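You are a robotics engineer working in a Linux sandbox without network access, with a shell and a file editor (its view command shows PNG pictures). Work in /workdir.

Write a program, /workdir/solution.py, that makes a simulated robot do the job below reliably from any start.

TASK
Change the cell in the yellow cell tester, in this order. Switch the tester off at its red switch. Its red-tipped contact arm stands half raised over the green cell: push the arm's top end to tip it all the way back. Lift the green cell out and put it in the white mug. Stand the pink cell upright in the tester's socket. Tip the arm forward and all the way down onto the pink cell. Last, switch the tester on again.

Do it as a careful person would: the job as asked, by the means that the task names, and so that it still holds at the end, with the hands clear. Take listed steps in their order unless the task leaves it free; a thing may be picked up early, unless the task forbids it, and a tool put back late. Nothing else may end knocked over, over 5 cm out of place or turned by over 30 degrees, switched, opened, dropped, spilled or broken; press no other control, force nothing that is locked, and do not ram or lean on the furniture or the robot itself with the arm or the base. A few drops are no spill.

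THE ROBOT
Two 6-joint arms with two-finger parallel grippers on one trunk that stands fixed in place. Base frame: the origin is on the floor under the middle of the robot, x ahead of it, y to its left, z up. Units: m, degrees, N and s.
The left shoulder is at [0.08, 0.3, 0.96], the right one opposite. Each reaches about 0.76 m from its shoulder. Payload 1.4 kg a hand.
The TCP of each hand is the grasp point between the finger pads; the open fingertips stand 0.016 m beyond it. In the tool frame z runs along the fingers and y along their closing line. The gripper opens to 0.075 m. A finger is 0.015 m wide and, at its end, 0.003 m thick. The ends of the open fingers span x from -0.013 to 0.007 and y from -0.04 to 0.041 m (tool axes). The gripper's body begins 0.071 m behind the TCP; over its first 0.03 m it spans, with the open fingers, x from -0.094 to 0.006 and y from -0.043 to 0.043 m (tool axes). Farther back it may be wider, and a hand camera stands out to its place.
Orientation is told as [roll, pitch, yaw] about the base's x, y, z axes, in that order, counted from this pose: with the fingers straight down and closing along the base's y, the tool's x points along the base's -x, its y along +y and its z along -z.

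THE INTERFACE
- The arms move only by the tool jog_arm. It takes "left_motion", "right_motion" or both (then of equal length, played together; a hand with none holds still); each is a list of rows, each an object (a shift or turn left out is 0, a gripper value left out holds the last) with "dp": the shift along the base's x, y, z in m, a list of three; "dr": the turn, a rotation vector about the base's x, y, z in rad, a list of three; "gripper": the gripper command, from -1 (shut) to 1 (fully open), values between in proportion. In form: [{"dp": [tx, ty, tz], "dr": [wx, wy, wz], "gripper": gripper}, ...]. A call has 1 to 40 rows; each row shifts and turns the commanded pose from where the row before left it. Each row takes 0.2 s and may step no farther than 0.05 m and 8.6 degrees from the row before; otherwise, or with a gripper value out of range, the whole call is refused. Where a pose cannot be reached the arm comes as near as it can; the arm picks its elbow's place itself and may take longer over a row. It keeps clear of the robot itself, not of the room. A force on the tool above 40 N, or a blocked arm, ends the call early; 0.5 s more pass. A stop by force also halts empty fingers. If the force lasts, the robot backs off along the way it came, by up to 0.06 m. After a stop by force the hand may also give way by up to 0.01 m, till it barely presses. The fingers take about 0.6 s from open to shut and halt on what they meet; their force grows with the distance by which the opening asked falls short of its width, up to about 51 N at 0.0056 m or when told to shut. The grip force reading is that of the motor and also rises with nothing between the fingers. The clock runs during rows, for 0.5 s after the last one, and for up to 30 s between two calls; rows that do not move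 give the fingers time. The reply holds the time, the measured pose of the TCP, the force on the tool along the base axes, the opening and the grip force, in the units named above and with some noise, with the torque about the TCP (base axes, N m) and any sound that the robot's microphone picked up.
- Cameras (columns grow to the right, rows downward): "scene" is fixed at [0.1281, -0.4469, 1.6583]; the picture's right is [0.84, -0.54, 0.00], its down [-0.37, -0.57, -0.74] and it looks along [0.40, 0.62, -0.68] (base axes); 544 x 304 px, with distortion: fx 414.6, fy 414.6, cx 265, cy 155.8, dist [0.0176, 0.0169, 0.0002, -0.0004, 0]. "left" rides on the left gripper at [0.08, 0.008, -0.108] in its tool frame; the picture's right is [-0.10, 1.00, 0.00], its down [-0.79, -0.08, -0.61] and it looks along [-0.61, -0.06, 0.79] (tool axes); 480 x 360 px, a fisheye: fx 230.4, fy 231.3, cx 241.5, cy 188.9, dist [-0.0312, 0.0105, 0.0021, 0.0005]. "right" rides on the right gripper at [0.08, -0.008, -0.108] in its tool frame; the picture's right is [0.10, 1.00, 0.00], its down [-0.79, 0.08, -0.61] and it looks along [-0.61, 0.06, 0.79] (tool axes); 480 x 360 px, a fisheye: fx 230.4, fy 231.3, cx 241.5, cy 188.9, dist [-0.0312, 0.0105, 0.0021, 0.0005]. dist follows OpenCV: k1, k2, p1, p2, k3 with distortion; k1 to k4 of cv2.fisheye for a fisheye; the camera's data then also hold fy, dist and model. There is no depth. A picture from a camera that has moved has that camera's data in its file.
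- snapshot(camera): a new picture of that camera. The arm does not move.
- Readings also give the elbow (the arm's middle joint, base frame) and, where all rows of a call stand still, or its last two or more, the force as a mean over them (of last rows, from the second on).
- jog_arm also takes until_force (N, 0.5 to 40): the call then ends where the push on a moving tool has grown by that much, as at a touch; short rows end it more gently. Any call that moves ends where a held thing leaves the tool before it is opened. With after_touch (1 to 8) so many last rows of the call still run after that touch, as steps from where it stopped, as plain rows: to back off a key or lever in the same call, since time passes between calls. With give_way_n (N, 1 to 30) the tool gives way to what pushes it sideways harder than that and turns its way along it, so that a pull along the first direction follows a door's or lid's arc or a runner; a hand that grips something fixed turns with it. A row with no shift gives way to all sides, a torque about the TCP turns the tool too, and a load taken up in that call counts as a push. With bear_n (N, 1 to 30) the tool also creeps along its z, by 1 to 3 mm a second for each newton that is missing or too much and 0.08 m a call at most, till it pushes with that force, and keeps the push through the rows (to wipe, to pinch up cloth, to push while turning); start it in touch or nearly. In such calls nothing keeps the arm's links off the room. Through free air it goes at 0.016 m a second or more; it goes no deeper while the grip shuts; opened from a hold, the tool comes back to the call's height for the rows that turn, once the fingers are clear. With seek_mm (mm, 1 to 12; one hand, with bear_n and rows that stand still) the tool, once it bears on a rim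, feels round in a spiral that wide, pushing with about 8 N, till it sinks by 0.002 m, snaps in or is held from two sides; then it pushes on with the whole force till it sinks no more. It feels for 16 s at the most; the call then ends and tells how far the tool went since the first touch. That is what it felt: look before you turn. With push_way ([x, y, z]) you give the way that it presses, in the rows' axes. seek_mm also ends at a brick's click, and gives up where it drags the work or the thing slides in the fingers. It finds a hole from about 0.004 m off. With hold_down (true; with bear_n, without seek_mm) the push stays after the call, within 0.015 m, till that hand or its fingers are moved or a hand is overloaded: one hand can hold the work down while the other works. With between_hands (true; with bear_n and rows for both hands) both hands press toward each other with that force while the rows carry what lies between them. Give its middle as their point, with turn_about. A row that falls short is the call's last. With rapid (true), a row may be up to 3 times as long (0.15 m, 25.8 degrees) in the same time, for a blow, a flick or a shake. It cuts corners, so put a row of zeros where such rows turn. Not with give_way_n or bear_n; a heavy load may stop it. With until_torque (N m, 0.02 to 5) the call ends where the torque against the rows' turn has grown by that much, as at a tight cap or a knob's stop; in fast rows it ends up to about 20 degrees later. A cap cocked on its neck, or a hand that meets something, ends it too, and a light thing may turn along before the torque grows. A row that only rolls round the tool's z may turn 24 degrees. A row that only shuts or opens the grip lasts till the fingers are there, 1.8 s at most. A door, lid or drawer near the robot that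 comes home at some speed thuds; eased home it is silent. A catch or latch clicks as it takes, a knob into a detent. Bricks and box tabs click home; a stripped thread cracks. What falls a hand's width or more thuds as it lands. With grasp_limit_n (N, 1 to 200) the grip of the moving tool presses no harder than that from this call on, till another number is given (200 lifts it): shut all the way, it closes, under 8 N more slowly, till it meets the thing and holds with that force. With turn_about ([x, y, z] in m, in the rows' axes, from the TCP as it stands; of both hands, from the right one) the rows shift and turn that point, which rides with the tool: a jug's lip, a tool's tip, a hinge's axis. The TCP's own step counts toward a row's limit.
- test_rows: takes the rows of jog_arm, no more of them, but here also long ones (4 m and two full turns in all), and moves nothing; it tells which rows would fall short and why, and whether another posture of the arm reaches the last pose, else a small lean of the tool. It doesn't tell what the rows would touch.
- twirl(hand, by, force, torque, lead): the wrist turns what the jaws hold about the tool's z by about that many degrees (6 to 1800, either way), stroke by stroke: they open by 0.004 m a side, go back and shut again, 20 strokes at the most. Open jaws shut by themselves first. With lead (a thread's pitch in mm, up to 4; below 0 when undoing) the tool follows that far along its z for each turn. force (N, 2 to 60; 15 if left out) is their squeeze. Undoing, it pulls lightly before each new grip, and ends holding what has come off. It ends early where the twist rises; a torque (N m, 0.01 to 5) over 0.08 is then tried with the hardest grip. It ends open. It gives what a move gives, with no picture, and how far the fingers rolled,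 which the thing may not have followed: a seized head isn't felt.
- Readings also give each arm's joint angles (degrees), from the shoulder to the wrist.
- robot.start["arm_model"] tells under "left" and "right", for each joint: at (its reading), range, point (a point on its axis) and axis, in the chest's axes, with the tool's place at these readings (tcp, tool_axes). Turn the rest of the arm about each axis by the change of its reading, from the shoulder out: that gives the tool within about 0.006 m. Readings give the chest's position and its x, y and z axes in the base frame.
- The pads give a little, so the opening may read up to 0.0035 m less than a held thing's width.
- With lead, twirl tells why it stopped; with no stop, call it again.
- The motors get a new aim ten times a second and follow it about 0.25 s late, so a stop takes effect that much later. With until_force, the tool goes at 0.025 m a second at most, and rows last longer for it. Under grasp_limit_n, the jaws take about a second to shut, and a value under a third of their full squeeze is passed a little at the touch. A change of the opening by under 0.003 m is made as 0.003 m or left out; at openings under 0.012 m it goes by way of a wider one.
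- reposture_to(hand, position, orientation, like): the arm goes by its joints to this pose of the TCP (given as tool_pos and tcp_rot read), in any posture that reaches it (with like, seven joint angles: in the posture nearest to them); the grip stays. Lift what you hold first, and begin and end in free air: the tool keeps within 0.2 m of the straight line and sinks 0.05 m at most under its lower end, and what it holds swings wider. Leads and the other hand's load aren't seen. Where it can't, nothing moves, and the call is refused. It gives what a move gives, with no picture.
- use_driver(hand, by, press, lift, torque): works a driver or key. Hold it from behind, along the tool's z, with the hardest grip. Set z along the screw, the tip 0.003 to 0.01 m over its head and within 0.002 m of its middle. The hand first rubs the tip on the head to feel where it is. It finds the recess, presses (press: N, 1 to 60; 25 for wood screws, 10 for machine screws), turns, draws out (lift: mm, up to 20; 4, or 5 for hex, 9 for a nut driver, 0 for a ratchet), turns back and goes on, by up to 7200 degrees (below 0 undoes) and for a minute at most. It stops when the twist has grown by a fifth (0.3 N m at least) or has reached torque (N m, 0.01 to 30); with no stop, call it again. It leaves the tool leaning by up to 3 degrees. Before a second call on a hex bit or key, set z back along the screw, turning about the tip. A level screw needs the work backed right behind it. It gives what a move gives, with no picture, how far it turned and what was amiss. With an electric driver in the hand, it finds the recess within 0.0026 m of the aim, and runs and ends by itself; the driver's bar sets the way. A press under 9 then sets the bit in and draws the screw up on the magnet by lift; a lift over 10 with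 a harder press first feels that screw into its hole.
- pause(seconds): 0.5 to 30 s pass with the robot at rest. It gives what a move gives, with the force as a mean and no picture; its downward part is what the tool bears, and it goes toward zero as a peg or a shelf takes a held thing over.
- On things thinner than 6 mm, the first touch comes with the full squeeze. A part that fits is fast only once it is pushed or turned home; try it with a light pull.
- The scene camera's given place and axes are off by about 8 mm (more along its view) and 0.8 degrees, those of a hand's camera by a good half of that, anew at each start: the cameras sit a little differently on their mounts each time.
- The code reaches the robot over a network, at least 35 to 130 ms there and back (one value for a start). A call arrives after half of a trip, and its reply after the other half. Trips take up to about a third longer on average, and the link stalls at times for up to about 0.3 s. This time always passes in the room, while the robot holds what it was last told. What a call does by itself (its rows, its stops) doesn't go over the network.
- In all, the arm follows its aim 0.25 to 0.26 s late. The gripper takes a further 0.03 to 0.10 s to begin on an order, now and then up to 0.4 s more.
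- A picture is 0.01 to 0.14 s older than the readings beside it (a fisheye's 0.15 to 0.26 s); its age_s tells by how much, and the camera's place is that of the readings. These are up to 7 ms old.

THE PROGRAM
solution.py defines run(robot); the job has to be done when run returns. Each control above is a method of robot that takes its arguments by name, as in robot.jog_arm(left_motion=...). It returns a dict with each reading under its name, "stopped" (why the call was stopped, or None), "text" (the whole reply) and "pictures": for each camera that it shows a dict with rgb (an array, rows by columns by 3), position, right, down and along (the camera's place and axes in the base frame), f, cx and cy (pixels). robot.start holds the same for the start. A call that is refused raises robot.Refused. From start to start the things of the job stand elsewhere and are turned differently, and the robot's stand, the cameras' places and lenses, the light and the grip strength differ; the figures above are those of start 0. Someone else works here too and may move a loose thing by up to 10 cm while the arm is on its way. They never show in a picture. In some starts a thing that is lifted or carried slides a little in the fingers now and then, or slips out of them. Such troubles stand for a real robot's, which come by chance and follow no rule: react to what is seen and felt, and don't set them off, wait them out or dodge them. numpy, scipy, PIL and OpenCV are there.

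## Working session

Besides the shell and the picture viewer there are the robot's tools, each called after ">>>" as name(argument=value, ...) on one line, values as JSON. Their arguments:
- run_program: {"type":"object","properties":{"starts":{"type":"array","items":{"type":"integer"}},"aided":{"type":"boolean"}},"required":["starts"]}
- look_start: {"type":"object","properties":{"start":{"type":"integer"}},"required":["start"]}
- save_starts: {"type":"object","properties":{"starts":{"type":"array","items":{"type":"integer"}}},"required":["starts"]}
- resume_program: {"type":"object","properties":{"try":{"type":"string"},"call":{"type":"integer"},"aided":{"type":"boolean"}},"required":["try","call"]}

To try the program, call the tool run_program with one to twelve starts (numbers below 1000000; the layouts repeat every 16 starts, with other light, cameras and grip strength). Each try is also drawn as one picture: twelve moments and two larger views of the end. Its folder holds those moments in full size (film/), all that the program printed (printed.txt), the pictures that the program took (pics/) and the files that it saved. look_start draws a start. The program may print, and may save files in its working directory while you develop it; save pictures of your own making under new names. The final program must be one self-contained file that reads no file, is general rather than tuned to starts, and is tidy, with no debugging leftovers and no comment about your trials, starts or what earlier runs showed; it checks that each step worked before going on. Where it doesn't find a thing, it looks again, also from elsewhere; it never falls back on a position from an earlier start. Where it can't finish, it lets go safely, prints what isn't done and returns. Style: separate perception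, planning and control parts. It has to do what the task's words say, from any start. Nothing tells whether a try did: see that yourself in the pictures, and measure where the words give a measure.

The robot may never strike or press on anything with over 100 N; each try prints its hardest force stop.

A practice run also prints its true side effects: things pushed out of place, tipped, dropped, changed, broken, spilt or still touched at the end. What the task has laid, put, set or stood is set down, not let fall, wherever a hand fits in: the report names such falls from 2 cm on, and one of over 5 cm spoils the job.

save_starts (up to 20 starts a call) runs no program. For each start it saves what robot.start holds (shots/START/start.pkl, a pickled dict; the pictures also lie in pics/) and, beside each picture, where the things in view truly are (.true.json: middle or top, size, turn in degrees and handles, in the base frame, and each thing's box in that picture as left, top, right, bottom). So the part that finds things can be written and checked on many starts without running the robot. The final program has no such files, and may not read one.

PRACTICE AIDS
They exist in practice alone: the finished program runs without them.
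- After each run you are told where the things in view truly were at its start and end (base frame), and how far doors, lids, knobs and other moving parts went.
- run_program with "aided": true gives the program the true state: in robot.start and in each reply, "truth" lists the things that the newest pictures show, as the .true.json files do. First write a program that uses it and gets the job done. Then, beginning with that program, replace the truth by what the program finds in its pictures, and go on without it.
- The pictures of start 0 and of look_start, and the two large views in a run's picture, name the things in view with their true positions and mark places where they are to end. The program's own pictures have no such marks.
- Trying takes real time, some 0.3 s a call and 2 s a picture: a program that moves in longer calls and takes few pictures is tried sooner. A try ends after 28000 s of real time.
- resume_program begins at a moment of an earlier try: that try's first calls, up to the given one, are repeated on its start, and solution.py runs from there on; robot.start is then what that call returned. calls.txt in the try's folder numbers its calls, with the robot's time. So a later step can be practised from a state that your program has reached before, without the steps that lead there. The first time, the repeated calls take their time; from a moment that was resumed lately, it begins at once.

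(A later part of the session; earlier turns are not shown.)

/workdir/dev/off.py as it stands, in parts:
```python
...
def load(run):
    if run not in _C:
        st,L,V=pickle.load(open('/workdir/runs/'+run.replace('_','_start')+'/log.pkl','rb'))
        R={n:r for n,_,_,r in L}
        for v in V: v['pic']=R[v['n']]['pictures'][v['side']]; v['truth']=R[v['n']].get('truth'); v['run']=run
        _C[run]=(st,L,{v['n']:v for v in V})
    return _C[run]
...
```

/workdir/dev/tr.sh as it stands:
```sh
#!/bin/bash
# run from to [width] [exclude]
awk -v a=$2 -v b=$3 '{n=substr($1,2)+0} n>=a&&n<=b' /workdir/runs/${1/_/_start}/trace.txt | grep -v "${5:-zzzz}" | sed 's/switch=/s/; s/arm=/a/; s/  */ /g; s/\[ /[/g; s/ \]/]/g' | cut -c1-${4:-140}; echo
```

```bash
cd /workdir && dev/tr.sh 017_40032 50 110 220 2>&1 | head -120
```

```text
[50] slide r [-8.8 -127.3 85.7] h15 p35 gap [0.2 -1. 0.] 0.3 F[-8.5 -1.9 -1.6]
[50] settle 0 gap [0.2 -1. 0.] 0.3 F[-8.5 -1.9 -1.6]
[51] slide r [-8.8 -127.3 70.7] h15 p35 gap [0.6 0.2 2.4] 0.5 F[7.6 2.2 0.6]
[51] press 0 gap [0.6 0.2 2.4] 0.5 F[7.6 2.2 0.6] along -2.4
[52] grip r 0.0219 0.0222
[53] slide r [-8.8 -127.3 130.7] h15 p45 gap [-1.6 -0.7 0.5] 0.2 F[7. 2. 1.9]
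[54] travel r [40.7 -150.5 166.1] h15 p45 gap [-1.4 -0.4 -2.1] 0.3 F[-5.1 0.7 -1.7]
[55] look r 0 0.00 [0. 0. 0.] 0.0 | 
[55] inmug True 8903 0.132
[56] travel r [-189.6 -220.2 218.1] h19 p37 gap [-0.2 1.3 -2.9] 0.8 F[1.7 0.4 0.6]
[56] grip l 0 0.0
[57] grip r 0 0.0008
[58] search (119, 0.85, '[1.1 -0.6 0.7]')
[59] search (152, 0.92, '[-0.6 1.1 1.5]')
[59] measure contact 99.5
[59] find blue [-79.6 190. -0.1] 22 0.81
[59] find blue [-80.2 191. 0.4] 18 0.90
[59] find mug None
[59] find mug [-13.5 -128.8 -1.] 60 0.98
[59] find pink [-126.3 232.2 0.1] 25 0.86
[59] find pink [-125.3 237.2 -0.3] 19 1.00
[59] survey {'blue': '[-80.2 191. 0.4]', 'pink': '[-125.3 237.2 -0.3]', 'mug': '[-13.5 -128.8 -1.]'} 25 | 
[59] ===== stand the pink cell in the socket
[60] grip l 0.046 0.0456
[61] travel l [-184.6 249.4 86.7] h-12 p60 gap [-0.9 -0.2 -0.4] 0.4 F[3.1 0.3 0.6]
[62] look l 132 0.94 [2.7 -2.2 -0.9] 0.4 | 
[62] find pink [-127.1 232.7 0.7] 50 0.98
[63] slide l [-127.1 232.7 52.7] h-12 p60 gap [-0.1 -0.6 1.2] 0.4 F[-4.5 0.9 1.2]
[64] look l 141 0.93 [0.9 -1.7 -0.6] 0.1 | 
[64] find pink [-126.3 232.1 1.1] 65 0.89
[65] settle 1 gap [-0.6 -0.7 1.] 0.3 F[2.7 -1.1 -1.7]
[66] look l 140 0.93 [0.2 -0.3 -0.5] 0.2 | 
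[66] find pink [-126.5 232. 0.8] 69 0.91
[67] grip l 0 0.0175
[68] slide l [-125.4 232.6 83.] h-11 p60 gap [2.3 -0.6 4.6] 1.0 F[1.3 0.3 -3.9]
[68] settle 0 gap [2.3 -0.6 4.6] 1.0 F[1.3 0.3 -3.9]
[69] look l 151 0.93 [-0.1 0.3 -0.4] 0.1 | 
[69] cell pink [-129.8 233.6 13.] tilt [0.4 0.2] moved [-1.5 -0.1 -13.]
[70] STOPPED stopped in row 7 (left hand): the held thing left the tool; the commanded pose is now the measured one
[70] SETBACK the pink cell is not in the hand
[71] SOUND heard thud, thud
[71] slide l [-125. 233.1 207.] h-11 p60 gap [-1.2 0.4 -4.3] 0.9 F[0.2 -0.5 -2.4]
[72] travel l [-190.8 279.5 217.2] h-17 p37 gap [-1.9 1.2 -0.8] 0.3 F[-2.3 -0.8 -2.6]
[72] grip l 0 0.0
[72] grip r 0 0.0008
[73] search (123, 0.88, '[2. -2.1 -3.8]')
[74] search (151, 0.92, '[0.6 0.2 0.]')
[74] measure contact 99.3
[74] find blue None
[74] find blue None
[74] find mug None
[74] find mug [-13.5 -128.7 -1.1] 59 0.98
[74] find pink None
[74] lying pink None
[74] find pink None
[74] lying pink None
[75] look l 119 0.86 [0.2 -0.1 0.1] 0.0 | 
[75] find blue None
[75] find pink None
[75] lying pink None
[77] look l 125 0.92 [0.4 0.4 0.7] 1.0 | 
[77] find blue None
[77] find pink None
[77] lying pink None
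[79] look l 148 0.94 [1. 0.1 -0.2] 0.9 | 
[79] find blue None
[79] find pink None
[79] lying pink None
[81] look l 103 0.79 [-5.8 -0. -7.] 2.3 | 
[81] find blue None
[81] find pink None
[81] lying pink None
[83] look r 151 0.98 [0.3 -0. -0.2] 0.0 | 
[83] find blue None
[83] find pink None
[83] lying pink None
[85] look r 135 0.96 [1.5 0.9 0.4] 0.4 | 
[85] find blue None
[85] find pink None
[85] lying pink None
[87] look r 127 0.93 [0.3 -0.8 1.6] 0.5 | 
[87] find blue None
[87] find pink None
[87] lying pink None
[89] look r 115 0.86 [-2.2 1. -0.1] 1.0 | 
[89] find blue None
[89] find pink None
[89] lying pink None
[90] survey {'blue': '[-80.2 191. 0.4]', 'mug': '[-13.5 -128.7 -1.1]'} 28 | 
[90] ===== stand the pink cell in the socket
[90] SETBACK the pink cell is not found
[90] grip l 0 0.0
[90] grip r 0 0.0008
[91] search (122, 0.87, '[-4.8 0.3 -5.7]')
[92] search (151, 0.92, '[-0.4 0.8 1.3]')
[92] measure contact 99.5
[92] find blue None
[92] find blue None
[92] find mug None
[92] find mug [-15.7 -129.7 0.1] 60 0.98
[92] find pink None
[92] lying pink None
[92] find pink None
[92] lying pink None
[93] look l 120 0.86 [0.1 -0. 0.1] 0.0 | 
[93] find blue None
[93] find pink None
[93] lying pink None
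[95] look l 124 0.91 [0.2 0.6 0.5] 1.1 | 
[95] find blue None
[95] find pink None
[95] lying pink None
[97] look l 152 0.94 [1.2 -0.3 0.3] 0.9 | 
[97] find blue None
[97] find pink None
[97] lying pink None
[99] look l 102 0.79 [-5.4 0.4 -6.4] 2.2 | 
[99] find blue None
[99] find pink None
[99] lying pink None
```

```bash
cd /workdir && cat src/f_task.py
```

```text
# ------------------------------------------------------------------------------------- the job

GRASP_DEPTH = {"green": 0.009, "pink": 0.013}
SOCKET_CLEAR = SOCKET_TOP + 0.025
LEVELLING = turn(-Y * np.radians(10))  # a hand high over the mug has to be held more level
TRIES = 5


def push(rig, name, upward, radius, pitch, force, roll=0):
    """Push the lever or the contact arm to one end with the shut fingertips; gives the arm."""
    part = HINGES[name]

    def plan(rotation):
        return stroke(part, getattr(rig.bench, name), upward, radius, rotation, name == "lever")

    def poses_for(_, rotation):
        poses = plan(rotation)[0]
        return [withdrawn(poses[0], STANDOFF), poses[0], poses[-1]]

    arm, rotation = rig.choose(part.pivot, pitch, 0, poses_for, [name],
                               straight=0.5, swing=10, roll=roll)
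    arm.grip(0)
    rig.travel(arm, poses_for(arm, rotation)[0])
    view = rig.look(arm, at_tester=True)
    if name == "contact":
        expected = rig.bench.contact
        rig.measure(name, [view])
        if abs(rig.bench.contact - expected) > 20:
            raise Setback("the contact arm does not stand as it seemed to")
    (ready, *poses), way = plan(rotation)
    arm.slide([ready])
    rig.align(arm, lambda _: ready, within(2.5, 2.5, 4))
    arm.slide(poses, CREEP, free=False)
    arm.press(shifted(poses[-1], way * MM), way, force)
    setattr(rig.bench, name, part.high if upward else part.low)
    off = shifted(arm.tool, -0.006 * way)
    arm.slide([off, withdrawn(off, RETREAT)])
    return arm


def views_of(rig, arm, target):
    """Ever more views of a part of the tester, starting with the hands where they are."""
    other = rig.other(arm)
    yield [rig.look(arm), rig.look(other)]
    rig.park(arm)
    views = [rig.watch(other, target)]
    yield views
    rig.park(other)
    yield views + [rig.watch(arm, target)]


def check_contact(rig, arm, low, high):
    for views in views_of(rig, arm, CONTACT.pivot):
        angle = rig.measure("contact", views)
        if angle is not None and low <= angle <= high:
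            return
    raise Setback("the contact arm has not gone far enough")


def check_display(rig, arm, lit):
    for views in views_of(rig, arm, LEVER.pivot):
        rig.measure("lever", views)
        if {display_is_lit(view) for view in views} - {None} == {lit}:
            return
    raise Setback(f"the display is not {'lit' if lit else 'dark'}")


def measure_load(arm, views):
    """See how the cell sits in the hand."""
    load = fit_held(views, arm.holds, arm.tool, arm.load)
    if load is None:
        raise Setback(f"the {arm.holds} cell is not seen in the hand")
    arm.load = load


def close_on(rig, arm, colour, grasp, lift):
    """Shut the fingers, which stand at grasp, on a cell and lift it."""
    rig.handled.add(colour)
    arm.grip(0)
    arm.holds, arm.load = colour, inverse(grasp) @ rig.bench.things.pop(colour)
    arm.check_hold()
    lifted = shifted(arm.tool, lift * Z)
    arm.slide([lifted], CREEP)
    arm.settle(lifted, within(8, 5, 5))


def touch_down(arm, goal, across, force):
    """Lower the hand onto a goal, having made sure of its place just above it."""
    above = shifted(goal, 0.015 * Z)
    arm.slide([above])
    arm.settle(above, within(across, 5, 2))
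    arm.slide([goal], CREEP, free=False)
    arm.press(goal, -Z, force)


def take_standing(rig, arm, colour, rotation, lift):
    """Grasp a standing cell by its top and lift it."""
    def grasp():
        return over_standing(rig.place_of(colour), GRASP_DEPTH[colour], rotation)

    def grasp_in(view):
        rig.refind(colour, view)
        return grasp()

    arm.grip(GRASP_OPENING)
    rig.travel(arm, withdrawn(grasp(), STANDOFF))
    arm.slide([grasp_in(rig.look(arm, at_tester=is_seated(rig.place_of(colour))))])
    close_on(rig, arm, colour, rig.align(arm, grasp_in, within(1.5, 2, 2)), lift)


def take_lying(rig, colour, arms, grasps):
    """Lift a lying cell with the best of some (cost, grasp for a foot) pairs; gives the arm."""
    foot, rating = rig.place_of(colour), rig.rate_from_above(colour)
    arm, grasp_for = best_of([(cost, (arm, grasp)) for arm in arms for cost, grasp in grasps],
                             lambda option: rating(option[0], option[1](foot)))
    rig.park(rig.other(arm))
    arm.grip(GRASP_OPENING)
    rig.travel(arm, shifted(grasp_for(foot), HOVER * Z))
    rig.refind(colour, rig.look(arm))
    grasp = grasp_for(rig.place_of(colour))
    touch_down(arm, shifted(grasp, -0.003 * Z), 3, 2)
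    close_on(rig, arm, colour, grasp, HOVER)
    return arm


def put_down(rig, arm, rate_foot=lambda foot: 2):
    """Set the held cell down, standing or lying as it is held, on the best of the bare spots."""
    rating, upright = rig.rate_from_above(arm.holds), not is_lying(arm.tool @ arm.load)
    options = [(np.linalg.norm(spot - arm.tool[:3, 3]) + abs(heading) / 500,
                resting(arm.load, headed(arm.tool[:3, :3], heading), spot, upright))
               for spot in rig.bare for heading in range(-120, 121, 10)]

    def rate_both(tool):
        value = rating(arm, tool)
        return value and min(value, rate_foot(tool @ arm.load))

    goal = best_of(options, rate_both)
    rig.travel(arm, shifted(goal, HOVER * Z))
    rig.look(arm)
    touch_down(arm, shifted(goal, -0.003 * Z), 5, 2)
    rig.bench.things[arm.holds] = goal @ arm.load
    arm.release(GRASP_OPENING)
    arm.slide([shifted(arm.tool, HOVER * Z)])


def lift_fallen(rig, colour, arms):
    """Take a fallen cell by its middle, lay it where an arm gets at its top, and take that."""
    def by_middle(end, pitch):
        return lambda foot: over_lying(foot @ end, CELL_LENGTH / 2, pitch)

    def by_top(foot):
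        return over_lying(foot, GRASP_DEPTH[colour], -30)

    arm = take_lying(rig, colour, rig.arms, [
        (pitch / 50, by_middle(end, pitch))
        for pitch in (10, 20, 30, 40) for end in (np.eye(4), END_FOR_END)])
    arm.load = polarised(rig.look(arm), colour, arm.tool, arm.load)
    rating = rig.rate_from_above(colour)
    put_down(rig, arm, lambda foot: max(rating(taker, by_top(foot)) for taker in arms))
    return take_lying(rig, colour, arms, [(0, by_top)])


def get_hold_of(rig, colour, arms, lift_standing):
    """The arm that holds a cell by its top; it is picked up first, if need be."""
    arm = rig.holder(colour)
    if arm and is_lying(arm.tool @ arm.load):
        put_down(rig, arm)
    elif arm:
        return arm
    return lift_fallen(rig, colour, arms) if is_lying(rig.place_of(colour)) else lift_standing(rig)


def lift_green(rig):
    arm, foot = rig.arm_for("mug"), rig.place_of("green")

    def poses_for(_, rotation):
        grasp = over_standing(foot, GRASP_DEPTH["green"], rotation)
        return [withdrawn(grasp, STANDOFF), grasp, shifted(grasp, 0.045 * Z)]

    _, rotation = rig.choose(foot[:3, 3], 50, GRASP_OPENING, poses_for, ["green"], arms=[arm])
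    take_standing(rig, arm, "green", rotation, 0.045)
    return arm


def put_in_mug(rig, arm):
    measure_load(arm, [rig.look(arm)])
    opening = 2 * CELL_RADIUS + 0.0035
    cloud, mug = arm.cloud(opening), rig.place_of("mug")

    def lowest(rotation):
        return lowest_in_mug(rig.place_of("mug"), rotation, arm.cloud(opening))

    def above(rotation, gap):
        rotation = rotation @ LEVELLING
        cell = carry(arm.load, CELL) @ rotation.T
        return frame((rig.place_of("mug")[:3, 3] - cell.mean(0)) * [1, 1, 0]
                     + Z * (MUG_HEIGHT + gap - cell[:, 2].min()), rotation)

    def above_in(view):
        measure_load(arm, [view])
        rig.refind("mug", view)
        return above(rotation, 0.012)

    obstacles = rig.obstacles(arm, but=["mug"])
    options = [(cost + 80 * carry(lowest_in_mug(mug, r, cloud) @ arm.load, CELL)[:, 2].min(), r)
               for cost, r in stances(arm.linkage.heading_to(mug[:3, 3]), 40, 20)]
    rotation = best_of(options, lambda r: rate(arm.linkage, [lowest(r), above(r, 0.025)], cloud,
                                               obstacles, 0.006))
    rig.travel(arm, shifted(above(rotation, 0.025), -0.03 * X))
    arm.slide([above_in(rig.look(arm))])
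    rig.align(arm, above_in, within(3, 6, 3))
    goal = lowest(rotation)
    touch_down(arm, goal, 1.2, 2)
    arm.release(opening)
    arm.slide([shifted(arm.tool, 0.02 * Z), frame(goal[:3, 3] + 0.06 * Z, rotation @ LEVELLING)])


def lift_pink(rig):
    foot = rig.place_of("pink")

    def poses_for(arm, rotation):
        grasp = over_standing(foot, GRASP_DEPTH["pink"], rotation)
        heading = arm.linkage.heading_to(SEATED[:3, 3])
        seated = over_standing(SEATED, GRASP_DEPTH["pink"], headed(rotation, heading))
        return [withdrawn(grasp, STANDOFF), grasp, seated, shifted(seated, 0.05 * Z)]

    arm, rotation = rig.choose(foot[:3, 3], 55, GRASP_OPENING, poses_for, ["pink", "collar"],
                               swing=60)
    take_standing(rig, arm, "pink", rotation, 0.03)
    return arm


def foot_height(arm):
    return (arm.tool @ arm.load)[2, 3]


def enter_socket(rig, arm, held_at):
    """Centre the cell over the socket under both cameras and lower it; tells if it went in."""
    def hover_in(view):
        measure_load(arm, [view, rig.look(rig.other(arm))])
        return held_at(SOCKET_TOP + 0.005)

    arm.slide([shifted(hover_in(rig.look(arm, at_tester=True)), 0.004 * Z)], CREEP)
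    rig.align(arm, hover_in, within(0.8, 2.5, 2), arm.load[:3, 3])
    arm.slide([held_at(SOCKET_FLOOR)], CREEP, free=False)
    if foot_height(arm) < SOCKET_TOP - 0.007:
        return True
    arm.slide([held_at(SOCKET_TOP + 0.015)], CREEP, free=False)
    return False


def axes_at_socket(rig, arm):
    """The tool axes with which the arm best brings its cell into the socket."""
    obstacles, cloud = rig.obstacles(arm, but=["collar", "case"]), arm.cloud(GRASP_OPENING)
    heading = arm.linkage.heading_to(SEATED[:3, 3])

    def rating(rotation):
        poses = [resting(arm.load, rotation, height * Z) for height in (SOCKET_FLOOR, SOCKET_CLEAR)]
        return rate(arm.linkage, poses, cloud, obstacles)

    try:
        return best_of([(abs(h) / 15, aim(heading + h, 55)) for h in range(-30, 31, 10)], rating)
    except Setback:
        put_down(rig, arm)  # it has slid too far in the fingers, and has to be taken anew
        raise


def seat_pink(rig, arm):
    measure_load(arm, [rig.look(arm)])
    rotation = axes_at_socket(rig, arm)

    def held_at(height):
        return resting(arm.load, rotation, height * Z)

    rig.travel(arm, held_at(SOCKET_CLEAR))
    rig.watch(rig.other(arm), SOCKET_TOP * Z, 0.28)
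    if not any(enter_socket(rig, arm, held_at) for _ in range(3)):
        raise Setback("the pink cell does not go into the socket")
    arm.press(held_at(SOCKET_FLOOR - 0.001), -Z, 3)
    rig.look(arm)
    if foot_height(arm) > SOCKET_FLOOR + 0.008:
        raise Setback("the pink cell does not reach the socket's floor")
    arm.release(GRASP_OPENING)
    rig.bench.things["pink"] = SEATED
    arm.slide([withdrawn(arm.tool, RETREAT)])
    rig.refind("pink", rig.look(arm))


def draw_contact_forward(rig):
    """Pinch the contact arm lightly near its end and lead it forward along its arc."""
    def arc(rotation):
        return [frame(CONTACT.point(angle, 0.056) - 0.005 * rotation[:, 2], rotation)
                for angle in np.linspace(rig.bench.contact, 42, 8)]

    def poses_for(_, rotation):
        poses = arc(rotation)
        return [withdrawn(poses[0], STANDOFF), poses[0], poses[-1]]

    opening = 0.036
    arm, rotation = rig.choose(CONTACT.pivot, 70, opening, poses_for, ["contact"],
                               straight=1, swing=0)
    poses = arc(rotation)
    arm.grip(opening)
    rig.travel(arm, withdrawn(poses[0], STANDOFF))
    rig.look(arm, at_tester=True)
    arm.slide(poses[:1])
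    rig.align(arm, lambda _: poses[0], within(2, 3, 3))
    arm.grip(0, force=5)
    arm.slide(poses[1:], CREEP, free=False)
    arm.slide([arm.tool], free=False)
    arm.grip(opening)
    reach = carry(arm.tool, 0.005 * Z) - CONTACT.pivot
    rig.bench.contact = np.degrees(np.arctan2(reach[2], -reach[0]))
    arm.slide([withdrawn(arm.tool, RETREAT)])
    check_contact(rig, arm, CONTACT_DOWN, 65)


def switch_off(rig):
    rig.bench.lever = LEVER_ON
    arm = push(rig, "lever", upward=False, radius=0.018, pitch=45, force=8)
    check_display(rig, arm, lit=False)


def tip_contact_back(rig):
    arm = push(rig, "contact", upward=True, radius=0.056, pitch=75, force=3)
    check_contact(rig, arm, CONTACT_BACK - 3, CONTACT_BACK)


def move_green(rig):
    arm = rig.arm_for("mug")
    if rig.holder("green") or "green" in rig.bench.things:
        put_in_mug(rig, get_hold_of(rig, "green", [arm], lift_green))
    mug = rig.place_of("mug")
    rig.park(rig.other(arm))
    if not mug_holds(rig.look_down(arm, carry(mug, 0.03 * Z), 0.21), mug, "greenish"):
        raise Setback("the green cell is not seen in the mug")
    rig.stowed.add("green")


def move_pink(rig):
    if rig.holder("pink") or not is_seated(rig.place_of("pink")):
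        seat_pink(rig, get_hold_of(rig, "pink", rig.arms, lift_pink))


def lower_contact(rig):
    if rig.bench.contact > 65:
        draw_contact_forward(rig)
    arm = push(rig, "contact", upward=False, radius=0.05, pitch=65, force=4)
    check_contact(rig, arm, CONTACT_DOWN, CONTACT_DOWN + 2.5)


def switch_on(rig):
    rig.bench.lever = LEVER_OFF
    arm = push(rig, "lever", upward=True, radius=0.018, pitch=55, force=8, roll=-90)
    check_display(rig, arm, lit=True)


def check_result(rig):
    """With the hands clear, see that the work still holds."""
    arm = rig.arms[0]
    rig.refind("pink", rig.look(arm))
    check_contact(rig, arm, CONTACT_DOWN, CONTACT_DOWN + 4)
    check_display(rig, arm, lit=True)


STEPS = [("switch the tester off", switch_off),
         ("tip the contact arm back", tip_contact_back),
         ("put the green cell in the mug", move_green),
         ("stand the pink cell in the socket", move_pink),
         ("lower the contact arm onto the pink cell", lower_contact),
         ("switch the tester on", switch_on),
         ("make sure that it all holds", check_result)]


def attempt(rig, step):
    """Look over the bench, do a step and take the hands away; after a setback, start it afresh."""
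    for tries_left in reversed(range(TRIES)):
        try:
            rig.retreat()
            rig.survey()
            step(rig)
            for arm in rig.arms:
                rig.park(arm)
            return
        except Setback:
            if not tries_left:
                raise


def wind_up(rig):
    """Set down what a hand still holds, and take the hands away."""
    def empty_hands(rig):
        for arm in rig.arms:
            if arm.holds:
                put_down(rig, arm)

    with suppress(Setback, rig.robot.Refused):
        if any(arm.holds for arm in rig.arms):
            attempt(rig, empty_hands)
    with suppress(Setback, rig.robot.Refused):
        rig.retreat()


def run(robot):
    rig, to_do = Rig(robot), list(STEPS)
    try:
        rig.set_up()
        while to_do:
            attempt(rig, to_do[0][1])
            to_do.pop(0)
    except (Setback, robot.Refused) as reason:
        wind_up(rig)
        print(f"Stopped, as {reason}. Not done: " + "; ".join(name for name, _ in to_do))
```

```bash
cd /workdir && cat src/e_rig.py && cat dev/pv.py
```

```text
# ---------------------------------------------------------------------- eyes and arms together

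# Place, heading and pitch of the left hand in the base frame; those of the right are mirrored.
RAISING = [((0.39, 0.3, 0.98), 0, 5), ((0.42, 0.3, 1.06), 0, 30)]
LOOKOUTS = [((0.44, 0.25, 1.08), -20, 38), ((0.37, 0.3, 1.07), 10, 26),
            ((0.38, 0.14, 1.07), -10, 26), ((0.52, 0.3, 1.12), -30, 48)]


class Rig:
    """Both arms, and what their cameras have found on the bench."""

    def __init__(self, robot):
        self.robot = robot
        self.arms = [Arm(robot, "left"), Arm(robot, "right")]
        self.bench = Bench(things={"green": SEATED})
        self.lookouts = {}  # for each arm the joints of some high places; the first is its home
        self.handled = set()  # the cells that a hand has closed on, and which may have fallen
        self.stowed = set()  # those that lie in the mug
        self.bare = []  # spots where a cell can be put down

    def other(self, arm):
        return self.arms[arm is self.arms[0]]

    def holder(self, colour):
        return next((arm for arm in self.arms if arm.holds == colour), None)

    def held(self):
        return [Part(carry(arm.tool @ arm.load, CELL)) for arm in self.arms if arm.holds]

    def snapshot(self, arm):
        return View(self.robot.snapshot(camera=arm.side)["pictures"][arm.side])

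    def view(self, arm):
        """A new view as from where the arm is believed to be, with the hands masked."""
        view = self.snapshot(arm)
        view.pose = arm.tool @ arm.mount
        return view.behind([part for a in self.arms for part in hand_parts(a.tool, a.opening)])

    def look(self, arm, at_tester=False):
        """Take a view. Where it shows the tester, the arm's calibration is corrected by it."""
        view = self.view(arm)
        camera = view.pose[:2, 3]
        in_front = [Part(carry(foot, SOLIDS[name])) for name, foot in self.bench.things.items()
                    if np.linalg.norm(foot[:2, 3] - camera) < np.linalg.norm(camera) - 0.03]
        fit = track_tester(view.behind(self.held() + in_front), arm.tool, self.bench)
        jump = np.inf
        if fit:
            jump = np.linalg.norm(pose_gap(fit.values, arm.tool)[:3])
            arm.linkage.calibrate(arm.joints, fit.values)
            view.pose = arm.tool @ arm.mount
        if jump > 0.03 and (fit or at_tester):
            raise Setback("the tester is not where it was")
        return view

    def from_lookouts(self, arm, search):
        """Try a search from one lookout after another till it finds something, then go home."""
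        found = search()
        for joints in self.lookouts[arm][1:]:
            if not found:
                arm.follow([joints], FAST)
                found = search()
        if not self.is_home(arm):
            arm.follow(self.lookouts[arm][:1], FAST)
        return found

    def set_up(self):
        """Raise the hands, and find where their cameras truly sit."""
        for arm, mirror in zip(self.arms, (1, -1)):
            views = [View(self.robot.start["pictures"][arm.side])]
            arm.mount = told = inverse(arm.tool) @ views[0].pose

            def mounted():
                views.append(self.snapshot(arm))
                arm.mount, sure = fit_mount(views, told)
                return sure

            path = [arm.joints_for(frame((x, mirror * y, z), aim(mirror * heading, pitch)))
                    for (x, y, z), heading, pitch in RAISING + LOOKOUTS]
            self.lookouts[arm] = path[len(RAISING):]
            arm.follow(path[:len(RAISING) + 1], FAST)
            if not self.from_lookouts(arm, mounted):
                raise Setback(f"the {arm.side} camera does not see its fingers")

    def find_tester(self, arm):
        """Look round for the tester; gives the joints, true tool pose and view that show it."""
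        def search():
            view = self.view(arm)
            fit = search_tester(view.behind(self.held()), arm.tool, self.bench)
            return fit and (arm.joints, fit.values, view)

        found = self.from_lookouts(arm, search)
        if not found:
            raise Setback(f"the {arm.side} camera does not find the tester")
        return found

    def survey(self):
        """From the hands' homes, find the tester and then the things that stand round it."""
        for arm in self.arms:
            if not arm.holds:
                arm.grip(0)  # shut fingers hide less
        joints, tools, views = zip(*[self.find_tester(arm) for arm in self.arms])
        readings = [arm.linkage.reading(j) for arm, j in zip(self.arms, joints)]
        read, true = ((a - b)[:3, 3] * [1, 1, 0] for a, b in (readings, tools))
        for arm, j, tool, view in zip(self.arms, joints, tools, views):
            arm.linkage.base = frame(rotation=turn_onto(read, true))
            arm.linkage.calibrate(j, tool)
            view.pose = tool @ arm.mount
        self.measure("contact", views)
        self.bare = bare_spots(views)
        missing = {name for name in SOLIDS if name not in self.stowed and not self.holder(name)}

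        def all_found(views):
            for name in sorted(missing):
                fit = find_thing([v.behind(self.held()) for v in views], name, name in self.handled)
                if fit:
                    self.bench.things[name] = fit.values
                    if fit.share > 0.8 and fit.agreeing > 17:  # else it is worth another look
                        missing.remove(name)
            return missing <= {"blue"}

        found = all_found(views)
        for arm in self.arms if "pink" in missing else self.arms[::-1]:
            found = found or self.from_lookouts(arm, lambda: all_found([self.look(arm)]))

    def place_of(self, name):
        if name not in self.bench.things:
            raise Setback(f"the {called(name)} is not found")
        return self.bench.things[name]

    def arm_for(self, name):
        spot = self.place_of(name)[:3, 3]
        return min(self.arms, key=lambda arm: abs(arm.linkage.heading_to(spot)))

    def refind(self, name, view):
        """See from close by that a thing is still at its place, and note that more exactly."""
        foot = self.bench.things.pop(name)
        if not is_seated(foot):
            find = find_lying if is_lying(foot) else find_upright
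            fit = find(view.behind(self.held()), name, foot)
            foot = fit and fit.values
        elif socket_holds(view, name) is False:
            foot = None
        if foot is None:
            raise Setback(f"the {called(name)} is not where it was")
        self.bench.things[name] = foot

    def measure(self, name, views):
        """The angle of the tester's lever or contact arm, or None if the views do not show it."""
        angle = find_angle(views, HINGES[name])
        if angle is not None:
            setattr(self.bench, name, angle)
        return angle

    def obstacles(self, arm=None, but=()):
        """What is in a hand's way; with no arm given, the other hand is left out."""
        hands = [] if arm is None else [carry(self.other(arm).tool, self.other(arm).cloud())]
        return Obstacles(self.bench, hands, but)

    def rate_from_above(self, colour):
        """A function that rates how well an arm can come straight down to a cell on the bench."""
        obstacles = self.obstacles(but=[colour, "bench"])
        clouds = {arm: hand_cloud(GRASP_OPENING, arm.mount) for arm in self.arms}

        def rating(arm, tool):
            if carry(tool, clouds[arm])[:, 2].min() < 0:
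                return 0
            return rate(arm.linkage, [tool, shifted(tool, HOVER * Z)], clouds[arm], obstacles)

        return rating

    def travel(self, arm, goal, speed=FAST):
        arm.follow(plan_route(arm.linkage, arm.joints, arm.joints_for(goal), arm.cloud(),
                              self.obstacles(arm)), speed)

    def park(self, arm):
        if not self.is_home(arm):
            self.travel(arm, arm.linkage.tool(self.lookouts[arm][0]))

    def is_home(self, arm):
        return np.abs(arm.joints - self.lookouts[arm][0]).max() < 0.06

    def retreat(self):
        """Take both hands out of the work and home, wherever they have been left."""
        for arm in self.lookouts:
            if not self.is_home(arm):
                if arm.holds is None and 0.004 < arm.opening < 0.03:
                    arm.grip(arm.opening + 0.006)
                arm.rise()
                self.park(arm)

    def align(self, arm, goal_in, tolerance, point=np.zeros(3)):
        """Look and correct in turns, till a view shows the hand at the goal that it gives."""
        for _ in range(4):
            goal = goal_in(self.look(arm))
            gap = pose_gap(goal @ frame(point), arm.tool @ frame(point))
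            if np.abs(gap / tolerance).max() < 1:
                break
            arm.settle(goal, 0.7 * tolerance, point)
        return goal

    def look_from(self, arm, options):
        """Go to the best of some (cost, tool pose) pairs, and look."""
        obstacles, cloud = self.obstacles(arm), arm.cloud()
        goal = best_of(options, lambda tool: rate(arm.linkage, [tool], cloud, obstacles, 0.03))
        self.travel(arm, goal)
        return self.look(arm)

    def watch(self, arm, target, reach=0.26):
        """Look at a part of the tester from the arm's own side."""
        return self.look_from(arm, [
            (cost + extra * 4, lookout(target, rotation, arm.mount, reach + extra))
            for extra in (0, 0.04, 0.08)
            for cost, rotation in stances(1.5 * arm.linkage.heading_to(target), 45)])

    def look_down(self, arm, target, reach):
        """Look at a target as steeply as can be, which is with the camera turned to the side."""
        return self.look_from(arm, [
            (cost, lookout(target, rotation, arm.mount, reach, 0.75 * -np.sign(rotation[2, 1])))
            for roll in (90, -90)
            for cost, rotation in stances(arm.linkage.heading_to(target), 38, 20, roll=roll)])

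    def choose(self, target, pitch, opening, poses_for, but, straight=0.0, swing=30, roll=0,
               arms=None):
        """The arm and the tool axes that suit a move best; the other arm is sent home.

        straight tells how far the heading should be the tester's own rather than the arm's."""
        obstacles = self.obstacles(but=but)
        clouds = {arm: arm.cloud(opening) for arm in self.arms}
        options = [(cost, (arm, rotation)) for arm in arms or self.arms for cost, rotation in
                   stances(arm.linkage.heading_to(target) * (1 - straight), pitch, swing,
                           abs(arm.linkage.heading_to(target)) / 150, roll)]
        arm, rotation = best_of(options, lambda option: rate(
            option[0].linkage, poses_for(*option), clouds[option[0]], obstacles))
        self.park(self.other(arm))
        return arm, rotation
import sys,glob,cv2,os
sys.path.insert(0,'/workdir/dev'); from mont import mont
if os.path.exists('/workdir/my/m.png'): os.remove('/workdir/my/m.png')
ims=[]
for a in sys.argv[3:]:
    if ':' in a or '_' in a:
        run='/workdir/runs/'+a.replace('_','_start')
        calls=[int(l.split()[0]) for l in open(run+'/calls.txt') if 'snapshot' in l]
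        files=dict(zip(calls,[f for f in sorted(glob.glob(run+'/pics/*.png')) if '/000_' not in f])); tag=a; continue
    f=files[int(a)]; im=cv2.imread(f)
    if 'scene' not in f: im=im[::-1,::-1].copy()
    cv2.putText(im,tag+' '+a+f[f.rfind('_'):-4],(5,15),0,.5,(0,255,255),1); ims.append(im)
mont(ims,int(sys.argv[1]),'/workdir/my/m.png',float(sys.argv[2]))
```

```bash
cd /workdir && cat src/d_control.py; sed -n 60,75p runs/017_start40032/calls.txt | cut -c1-400
```

```text
# ------------------------------------------------------------------------------------- control

FAST, SLOW, CREEP = 0.2, 0.08, 0.035  # m/s
FRICTION = np.radians([0.38, 0.8, 0.5, 0.45, 0.4, 0.4])  # how far a joint trails its aim, at first
BACKLASH = np.radians([0.14, 0.02, 0.02, 0.02, 0.02, 0.02])  # how far it trails its motor
SLIP = np.radians([0.4, 0.15, 0.15, 0.15, 0.15, 0.15])  # how unsure a small step of a joint is
REVERSAL = np.radians(0.08)
STILL = {"dp": [0, 0, 0]}


def within(across, height, angle):
    """A tolerance for a pose, from millimetres and degrees."""
    return np.r_[MM * np.array([across, across, height]), np.radians([angle] * 3)]


class Arm:
    """Drives one soft arm: each joint is led by as much as it has been found to trail."""

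    def __init__(self, robot, side):
        self.robot, self.side = robot, side
        self.linkage = Linkage(robot.start, side)
        self.mount = None
        self.holds, self.load = None, None  # a held cell's colour, and its foot in the tool frame
        self.lead = np.array([-FRICTION, FRICTION])
        self.joints = self.linkage.rest
        self.read(robot.start)
        self.aim, self.command = self.motors, self.linkage.reading(self.motors)

    @property
    def tool(self):
        return self.linkage.tool(self.joints)

    def cloud(self, opening=None):
        return hand_cloud(self.opening if opening is None else opening, self.mount, self.load)

    def read(self, reply):
        def value(name):
            return np.array(reply[f"{self.side}_{name}"])

        rotation = Rotation.from_euler("xyz", value("tcp_rot"), degrees=True).as_matrix()
        reading = frame(value("tool_pos"), rotation @ FINGERS_DOWN)
        rough = np.radians(value("joint angles"))[self.linkage.used]
        fine = self.linkage.solve(self.linkage.base @ reading @ self.linkage.wrist, rough)
        self.motors = rough if fine is None else fine
        self.joints = np.clip(self.joints, self.motors - BACKLASH, self.motors + BACKLASH)
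        self.opening = float(value("opening"))
        self.force = self.linkage.base[:3, :3] @ value("wrist_force")

    def jog(self, rows, **options):
        for first in range(0, len(rows), 40):
            reply = self.robot.jog_arm(**{f"{self.side}_motion": rows[first:first + 40]}, **options)
            self.read(reply)
            stop = reply["stopped"] or next((key for key in reply if "out of reach" in key), None)
            if stop:
                self.aim, self.command = self.motors, self.linkage.reading(self.motors)
            self.check_hold()
            if stop:
                raise Setback(f"the {self.side} arm was stopped ({stop})")

    def check_hold(self):
        if self.holds and not 1.4 * CELL_RADIUS < self.opening < 2.3 * CELL_RADIUS:
            lost, self.holds, self.load = self.holds, None, None
            raise Setback(f"the {lost} cell is not in the hand")

    def send(self, aims):
        rows = []
        for self.aim in aims:
            pose = self.linkage.reading(self.aim)
            gap, self.command = pose_gap(pose, self.command), pose
            count = int(max(np.linalg.norm(gap[:3]) / 0.045, np.linalg.norm(gap[3:]) / 0.14)) + 1
            rows += [{"dp": (gap[:3] / count).tolist(), "dr": (gap[3:] / count).tolist()}] * count
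        self.jog(rows + [STILL])

    def grip(self, opening, force=25):
        if abs(opening - self.opening) > 0.0015:
            self.jog([{"gripper": 2 * opening / WIDE_OPEN - 1}] + [STILL] * (1 if force > 8 else 6),
                     grasp_limit_n=force)

    def release(self, opening):
        self.holds = self.load = None
        self.grip(opening)

    def follow(self, path, speed, free=True):
        """Go through joint positions. Where the way is free, learn from where the joints end."""
        path = np.array([self.joints, *path])
        length = np.r_[0, np.cumsum(np.linalg.norm(np.diff(path, axis=0) * LEVERAGE, axis=1))]
        time = np.linspace(0, 1, int(1.5 * length[-1] / (0.2 * speed)) + 2)
        places = length[-1] * time ** 2 * (3 - 2 * time)
        steps = np.array([np.interp(places, length, joint) for joint in path.T]).T
        way, turning, aims = np.zeros(6), self.joints, []
        for before, after in zip(steps, steps[1:]):
            way = np.clip(way + (after - before) / REVERSAL, -1, 1)
            turning = np.where((after - before) * (before - turning) < 0, before, turning)
            aims.append(after + ((1 - way) * self.lead[0] + (1 + way) * self.lead[1]) / 2)
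        self.joints = turning  # a joint takes up its backlash from where it last turns back
        self.send(aims)
        if free:
            short = np.clip(path[-1] - self.joints, -0.02, 0.02)
            self.lead += 0.6 * short * np.clip([0.6 - 0.4 * way, 0.6 + 0.4 * way], 0, 1)

    def joints_for(self, goal, near=None):
        joints = self.linkage.solve(goal, self.joints if near is None else near)
        if joints is None:
            raise Setback(f"a pose is out of the {self.side} arm's reach")
        return joints

    def slide(self, poses, speed=SLOW, free=True):
        """Move the tool through poses along straight lines."""
        path, start = [self.joints], self.tool
        for goal in poses:
            gap = pose_gap(goal, start)
            for part in np.linspace(0, 1, int(np.linalg.norm(gap[:3]) / 0.012) + 2)[1:, None] * gap:
                pose = frame(start[:3, 3] + part[:3], turn(part[3:]) @ start[:3, :3])
                path.append(self.joints_for(pose, path[-1]))
            start = goal
        self.follow(path[1:], speed, free)

    def settle(self, goal, tolerance, point=np.zeros(3)):
        """Bring a point of the tool within tolerance, each time by the joints that promise most."""
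        lead = self.lead.copy()  # what small steps teach does not hold for long ones
        for _ in range(7):
            tool, jacobian = self.linkage.forward(self.joints, point)
            gap = pose_gap(goal @ frame(point), tool @ frame(point)) / tolerance
            if np.abs(gap).max() < 1:
                break
            options = []
            for chosen in list(itertools.product((0, 1), repeat=6))[1:]:
                effect = jacobian / tolerance[:, None] * chosen
                step = np.linalg.solve(effect.T @ effect + 100 * np.eye(6), effect.T @ gap)
                miss = np.sum((gap - effect @ step) ** 2) + np.sum((effect * SLIP) ** 2)
                options.append((miss, step))
            self.follow([self.joints + min(options, key=lambda option: option[0])[1]], CREEP)
        self.lead = lead

    def press(self, goal, way, most):
        """Push along way till the tool is at the goal, stalls there or bears most newtons more."""
        target, force, before = self.joints_for(goal), self.force, np.inf
        for _ in range(8):
            gap = pose_gap(goal, self.tool)[:3]
            short = gap @ way
            stalled = before - 0.0003 < short < 0.004
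            if short < 0.0015 or stalled or (force - self.force) @ way > most:
                return
            before = short
            self.send([self.aim + (target - self.joints) * min(0.8, 0.005 / np.linalg.norm(gap))])

    def rise(self):
        """Get out from among things, upward as far as the arm reaches."""
        for shift in (0.07 * Z, 0.04 * Z - 0.02 * X, -0.03 * X):
            if self.linkage.slack(shifted(self.tool, shift)) > 0:
                return self.slide([shifted(self.tool, shift)], free=False)
60 130.6 s jog_arm
61 135.4 s jog_arm
62 135.5 s snapshot
63 139.8 s jog_arm
64 140.0 s snapshot
65 141.1 s jog_arm
66 141.2 s snapshot
67 143.6 s jog_arm
68 147.0 s jog_arm
69 147.1 s snapshot
70 150.3 s jog_arm
71 153.5 s jog_arm
72 156.4 s jog_arm
73 156.5 s snapshot
74 156.7 s snapshot
75 157.7 s snapshot
```

View /workdir/runs/017_start40032/film.png

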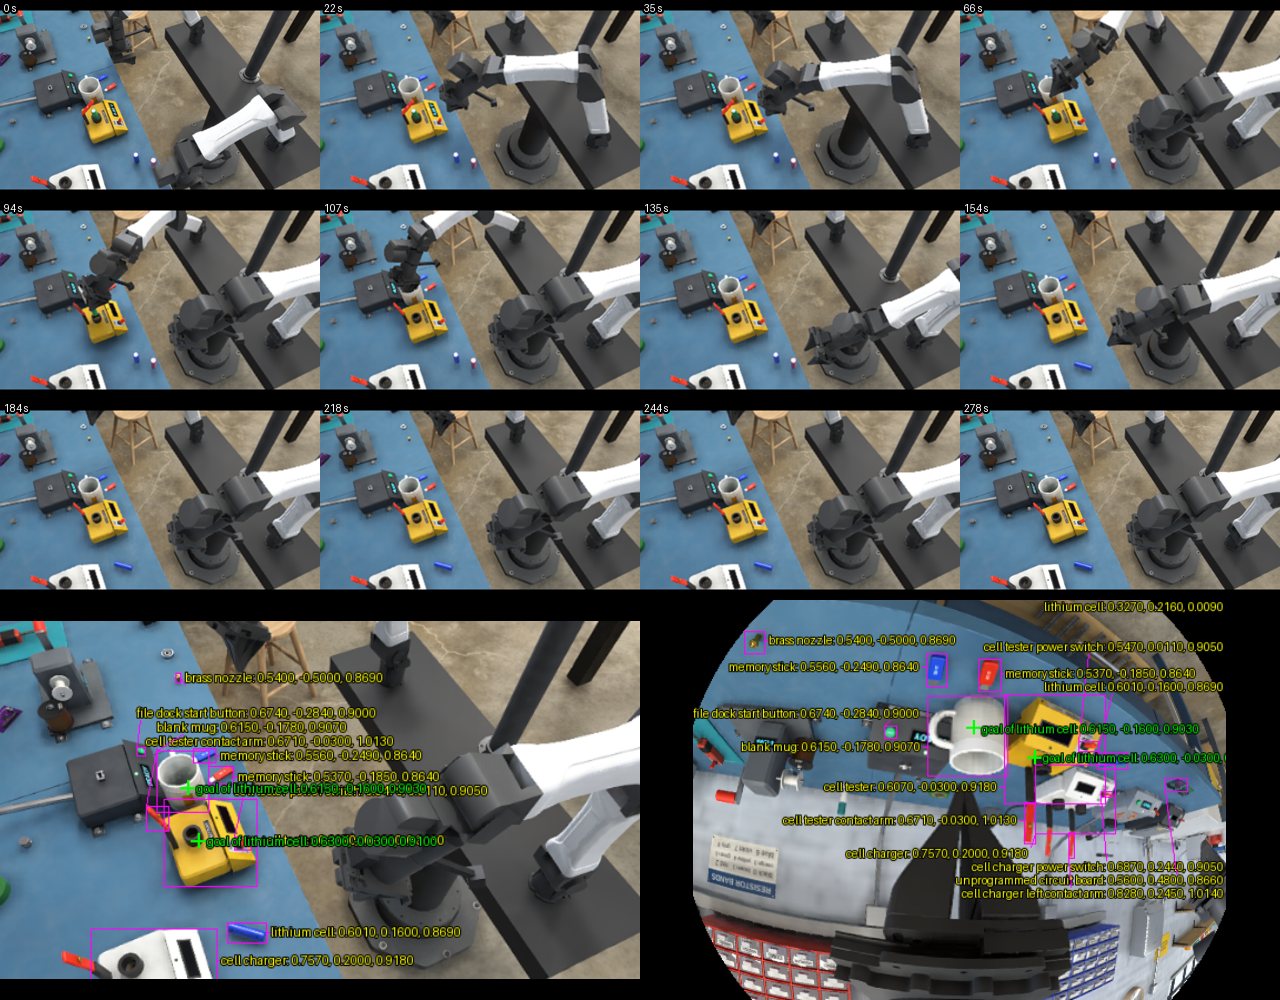

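```bash
cd /workdir && python3 dev/pv.py 2 1.4 017_40032 66 69 73 75; ls runs/017_start40032; python3 - <<'E'
import pickle
L=pickle.load(open('/workdir/runs/017_start40032/log.pkl','rb'))
print(type(L), len(L))
for i in range(65,72):
    e=L[i]
    print(i, type(e), str(e)[:1500])
    print()
E
```

```text
calls.txt
film
film.png
log.pkl
pics
printed.txt
solution.py
trace.txt
<class 'tuple'> 3Traceback (most recent call last):
  File "<stdin>", line 5, in <module>
IndexError: tuple index out of range
```

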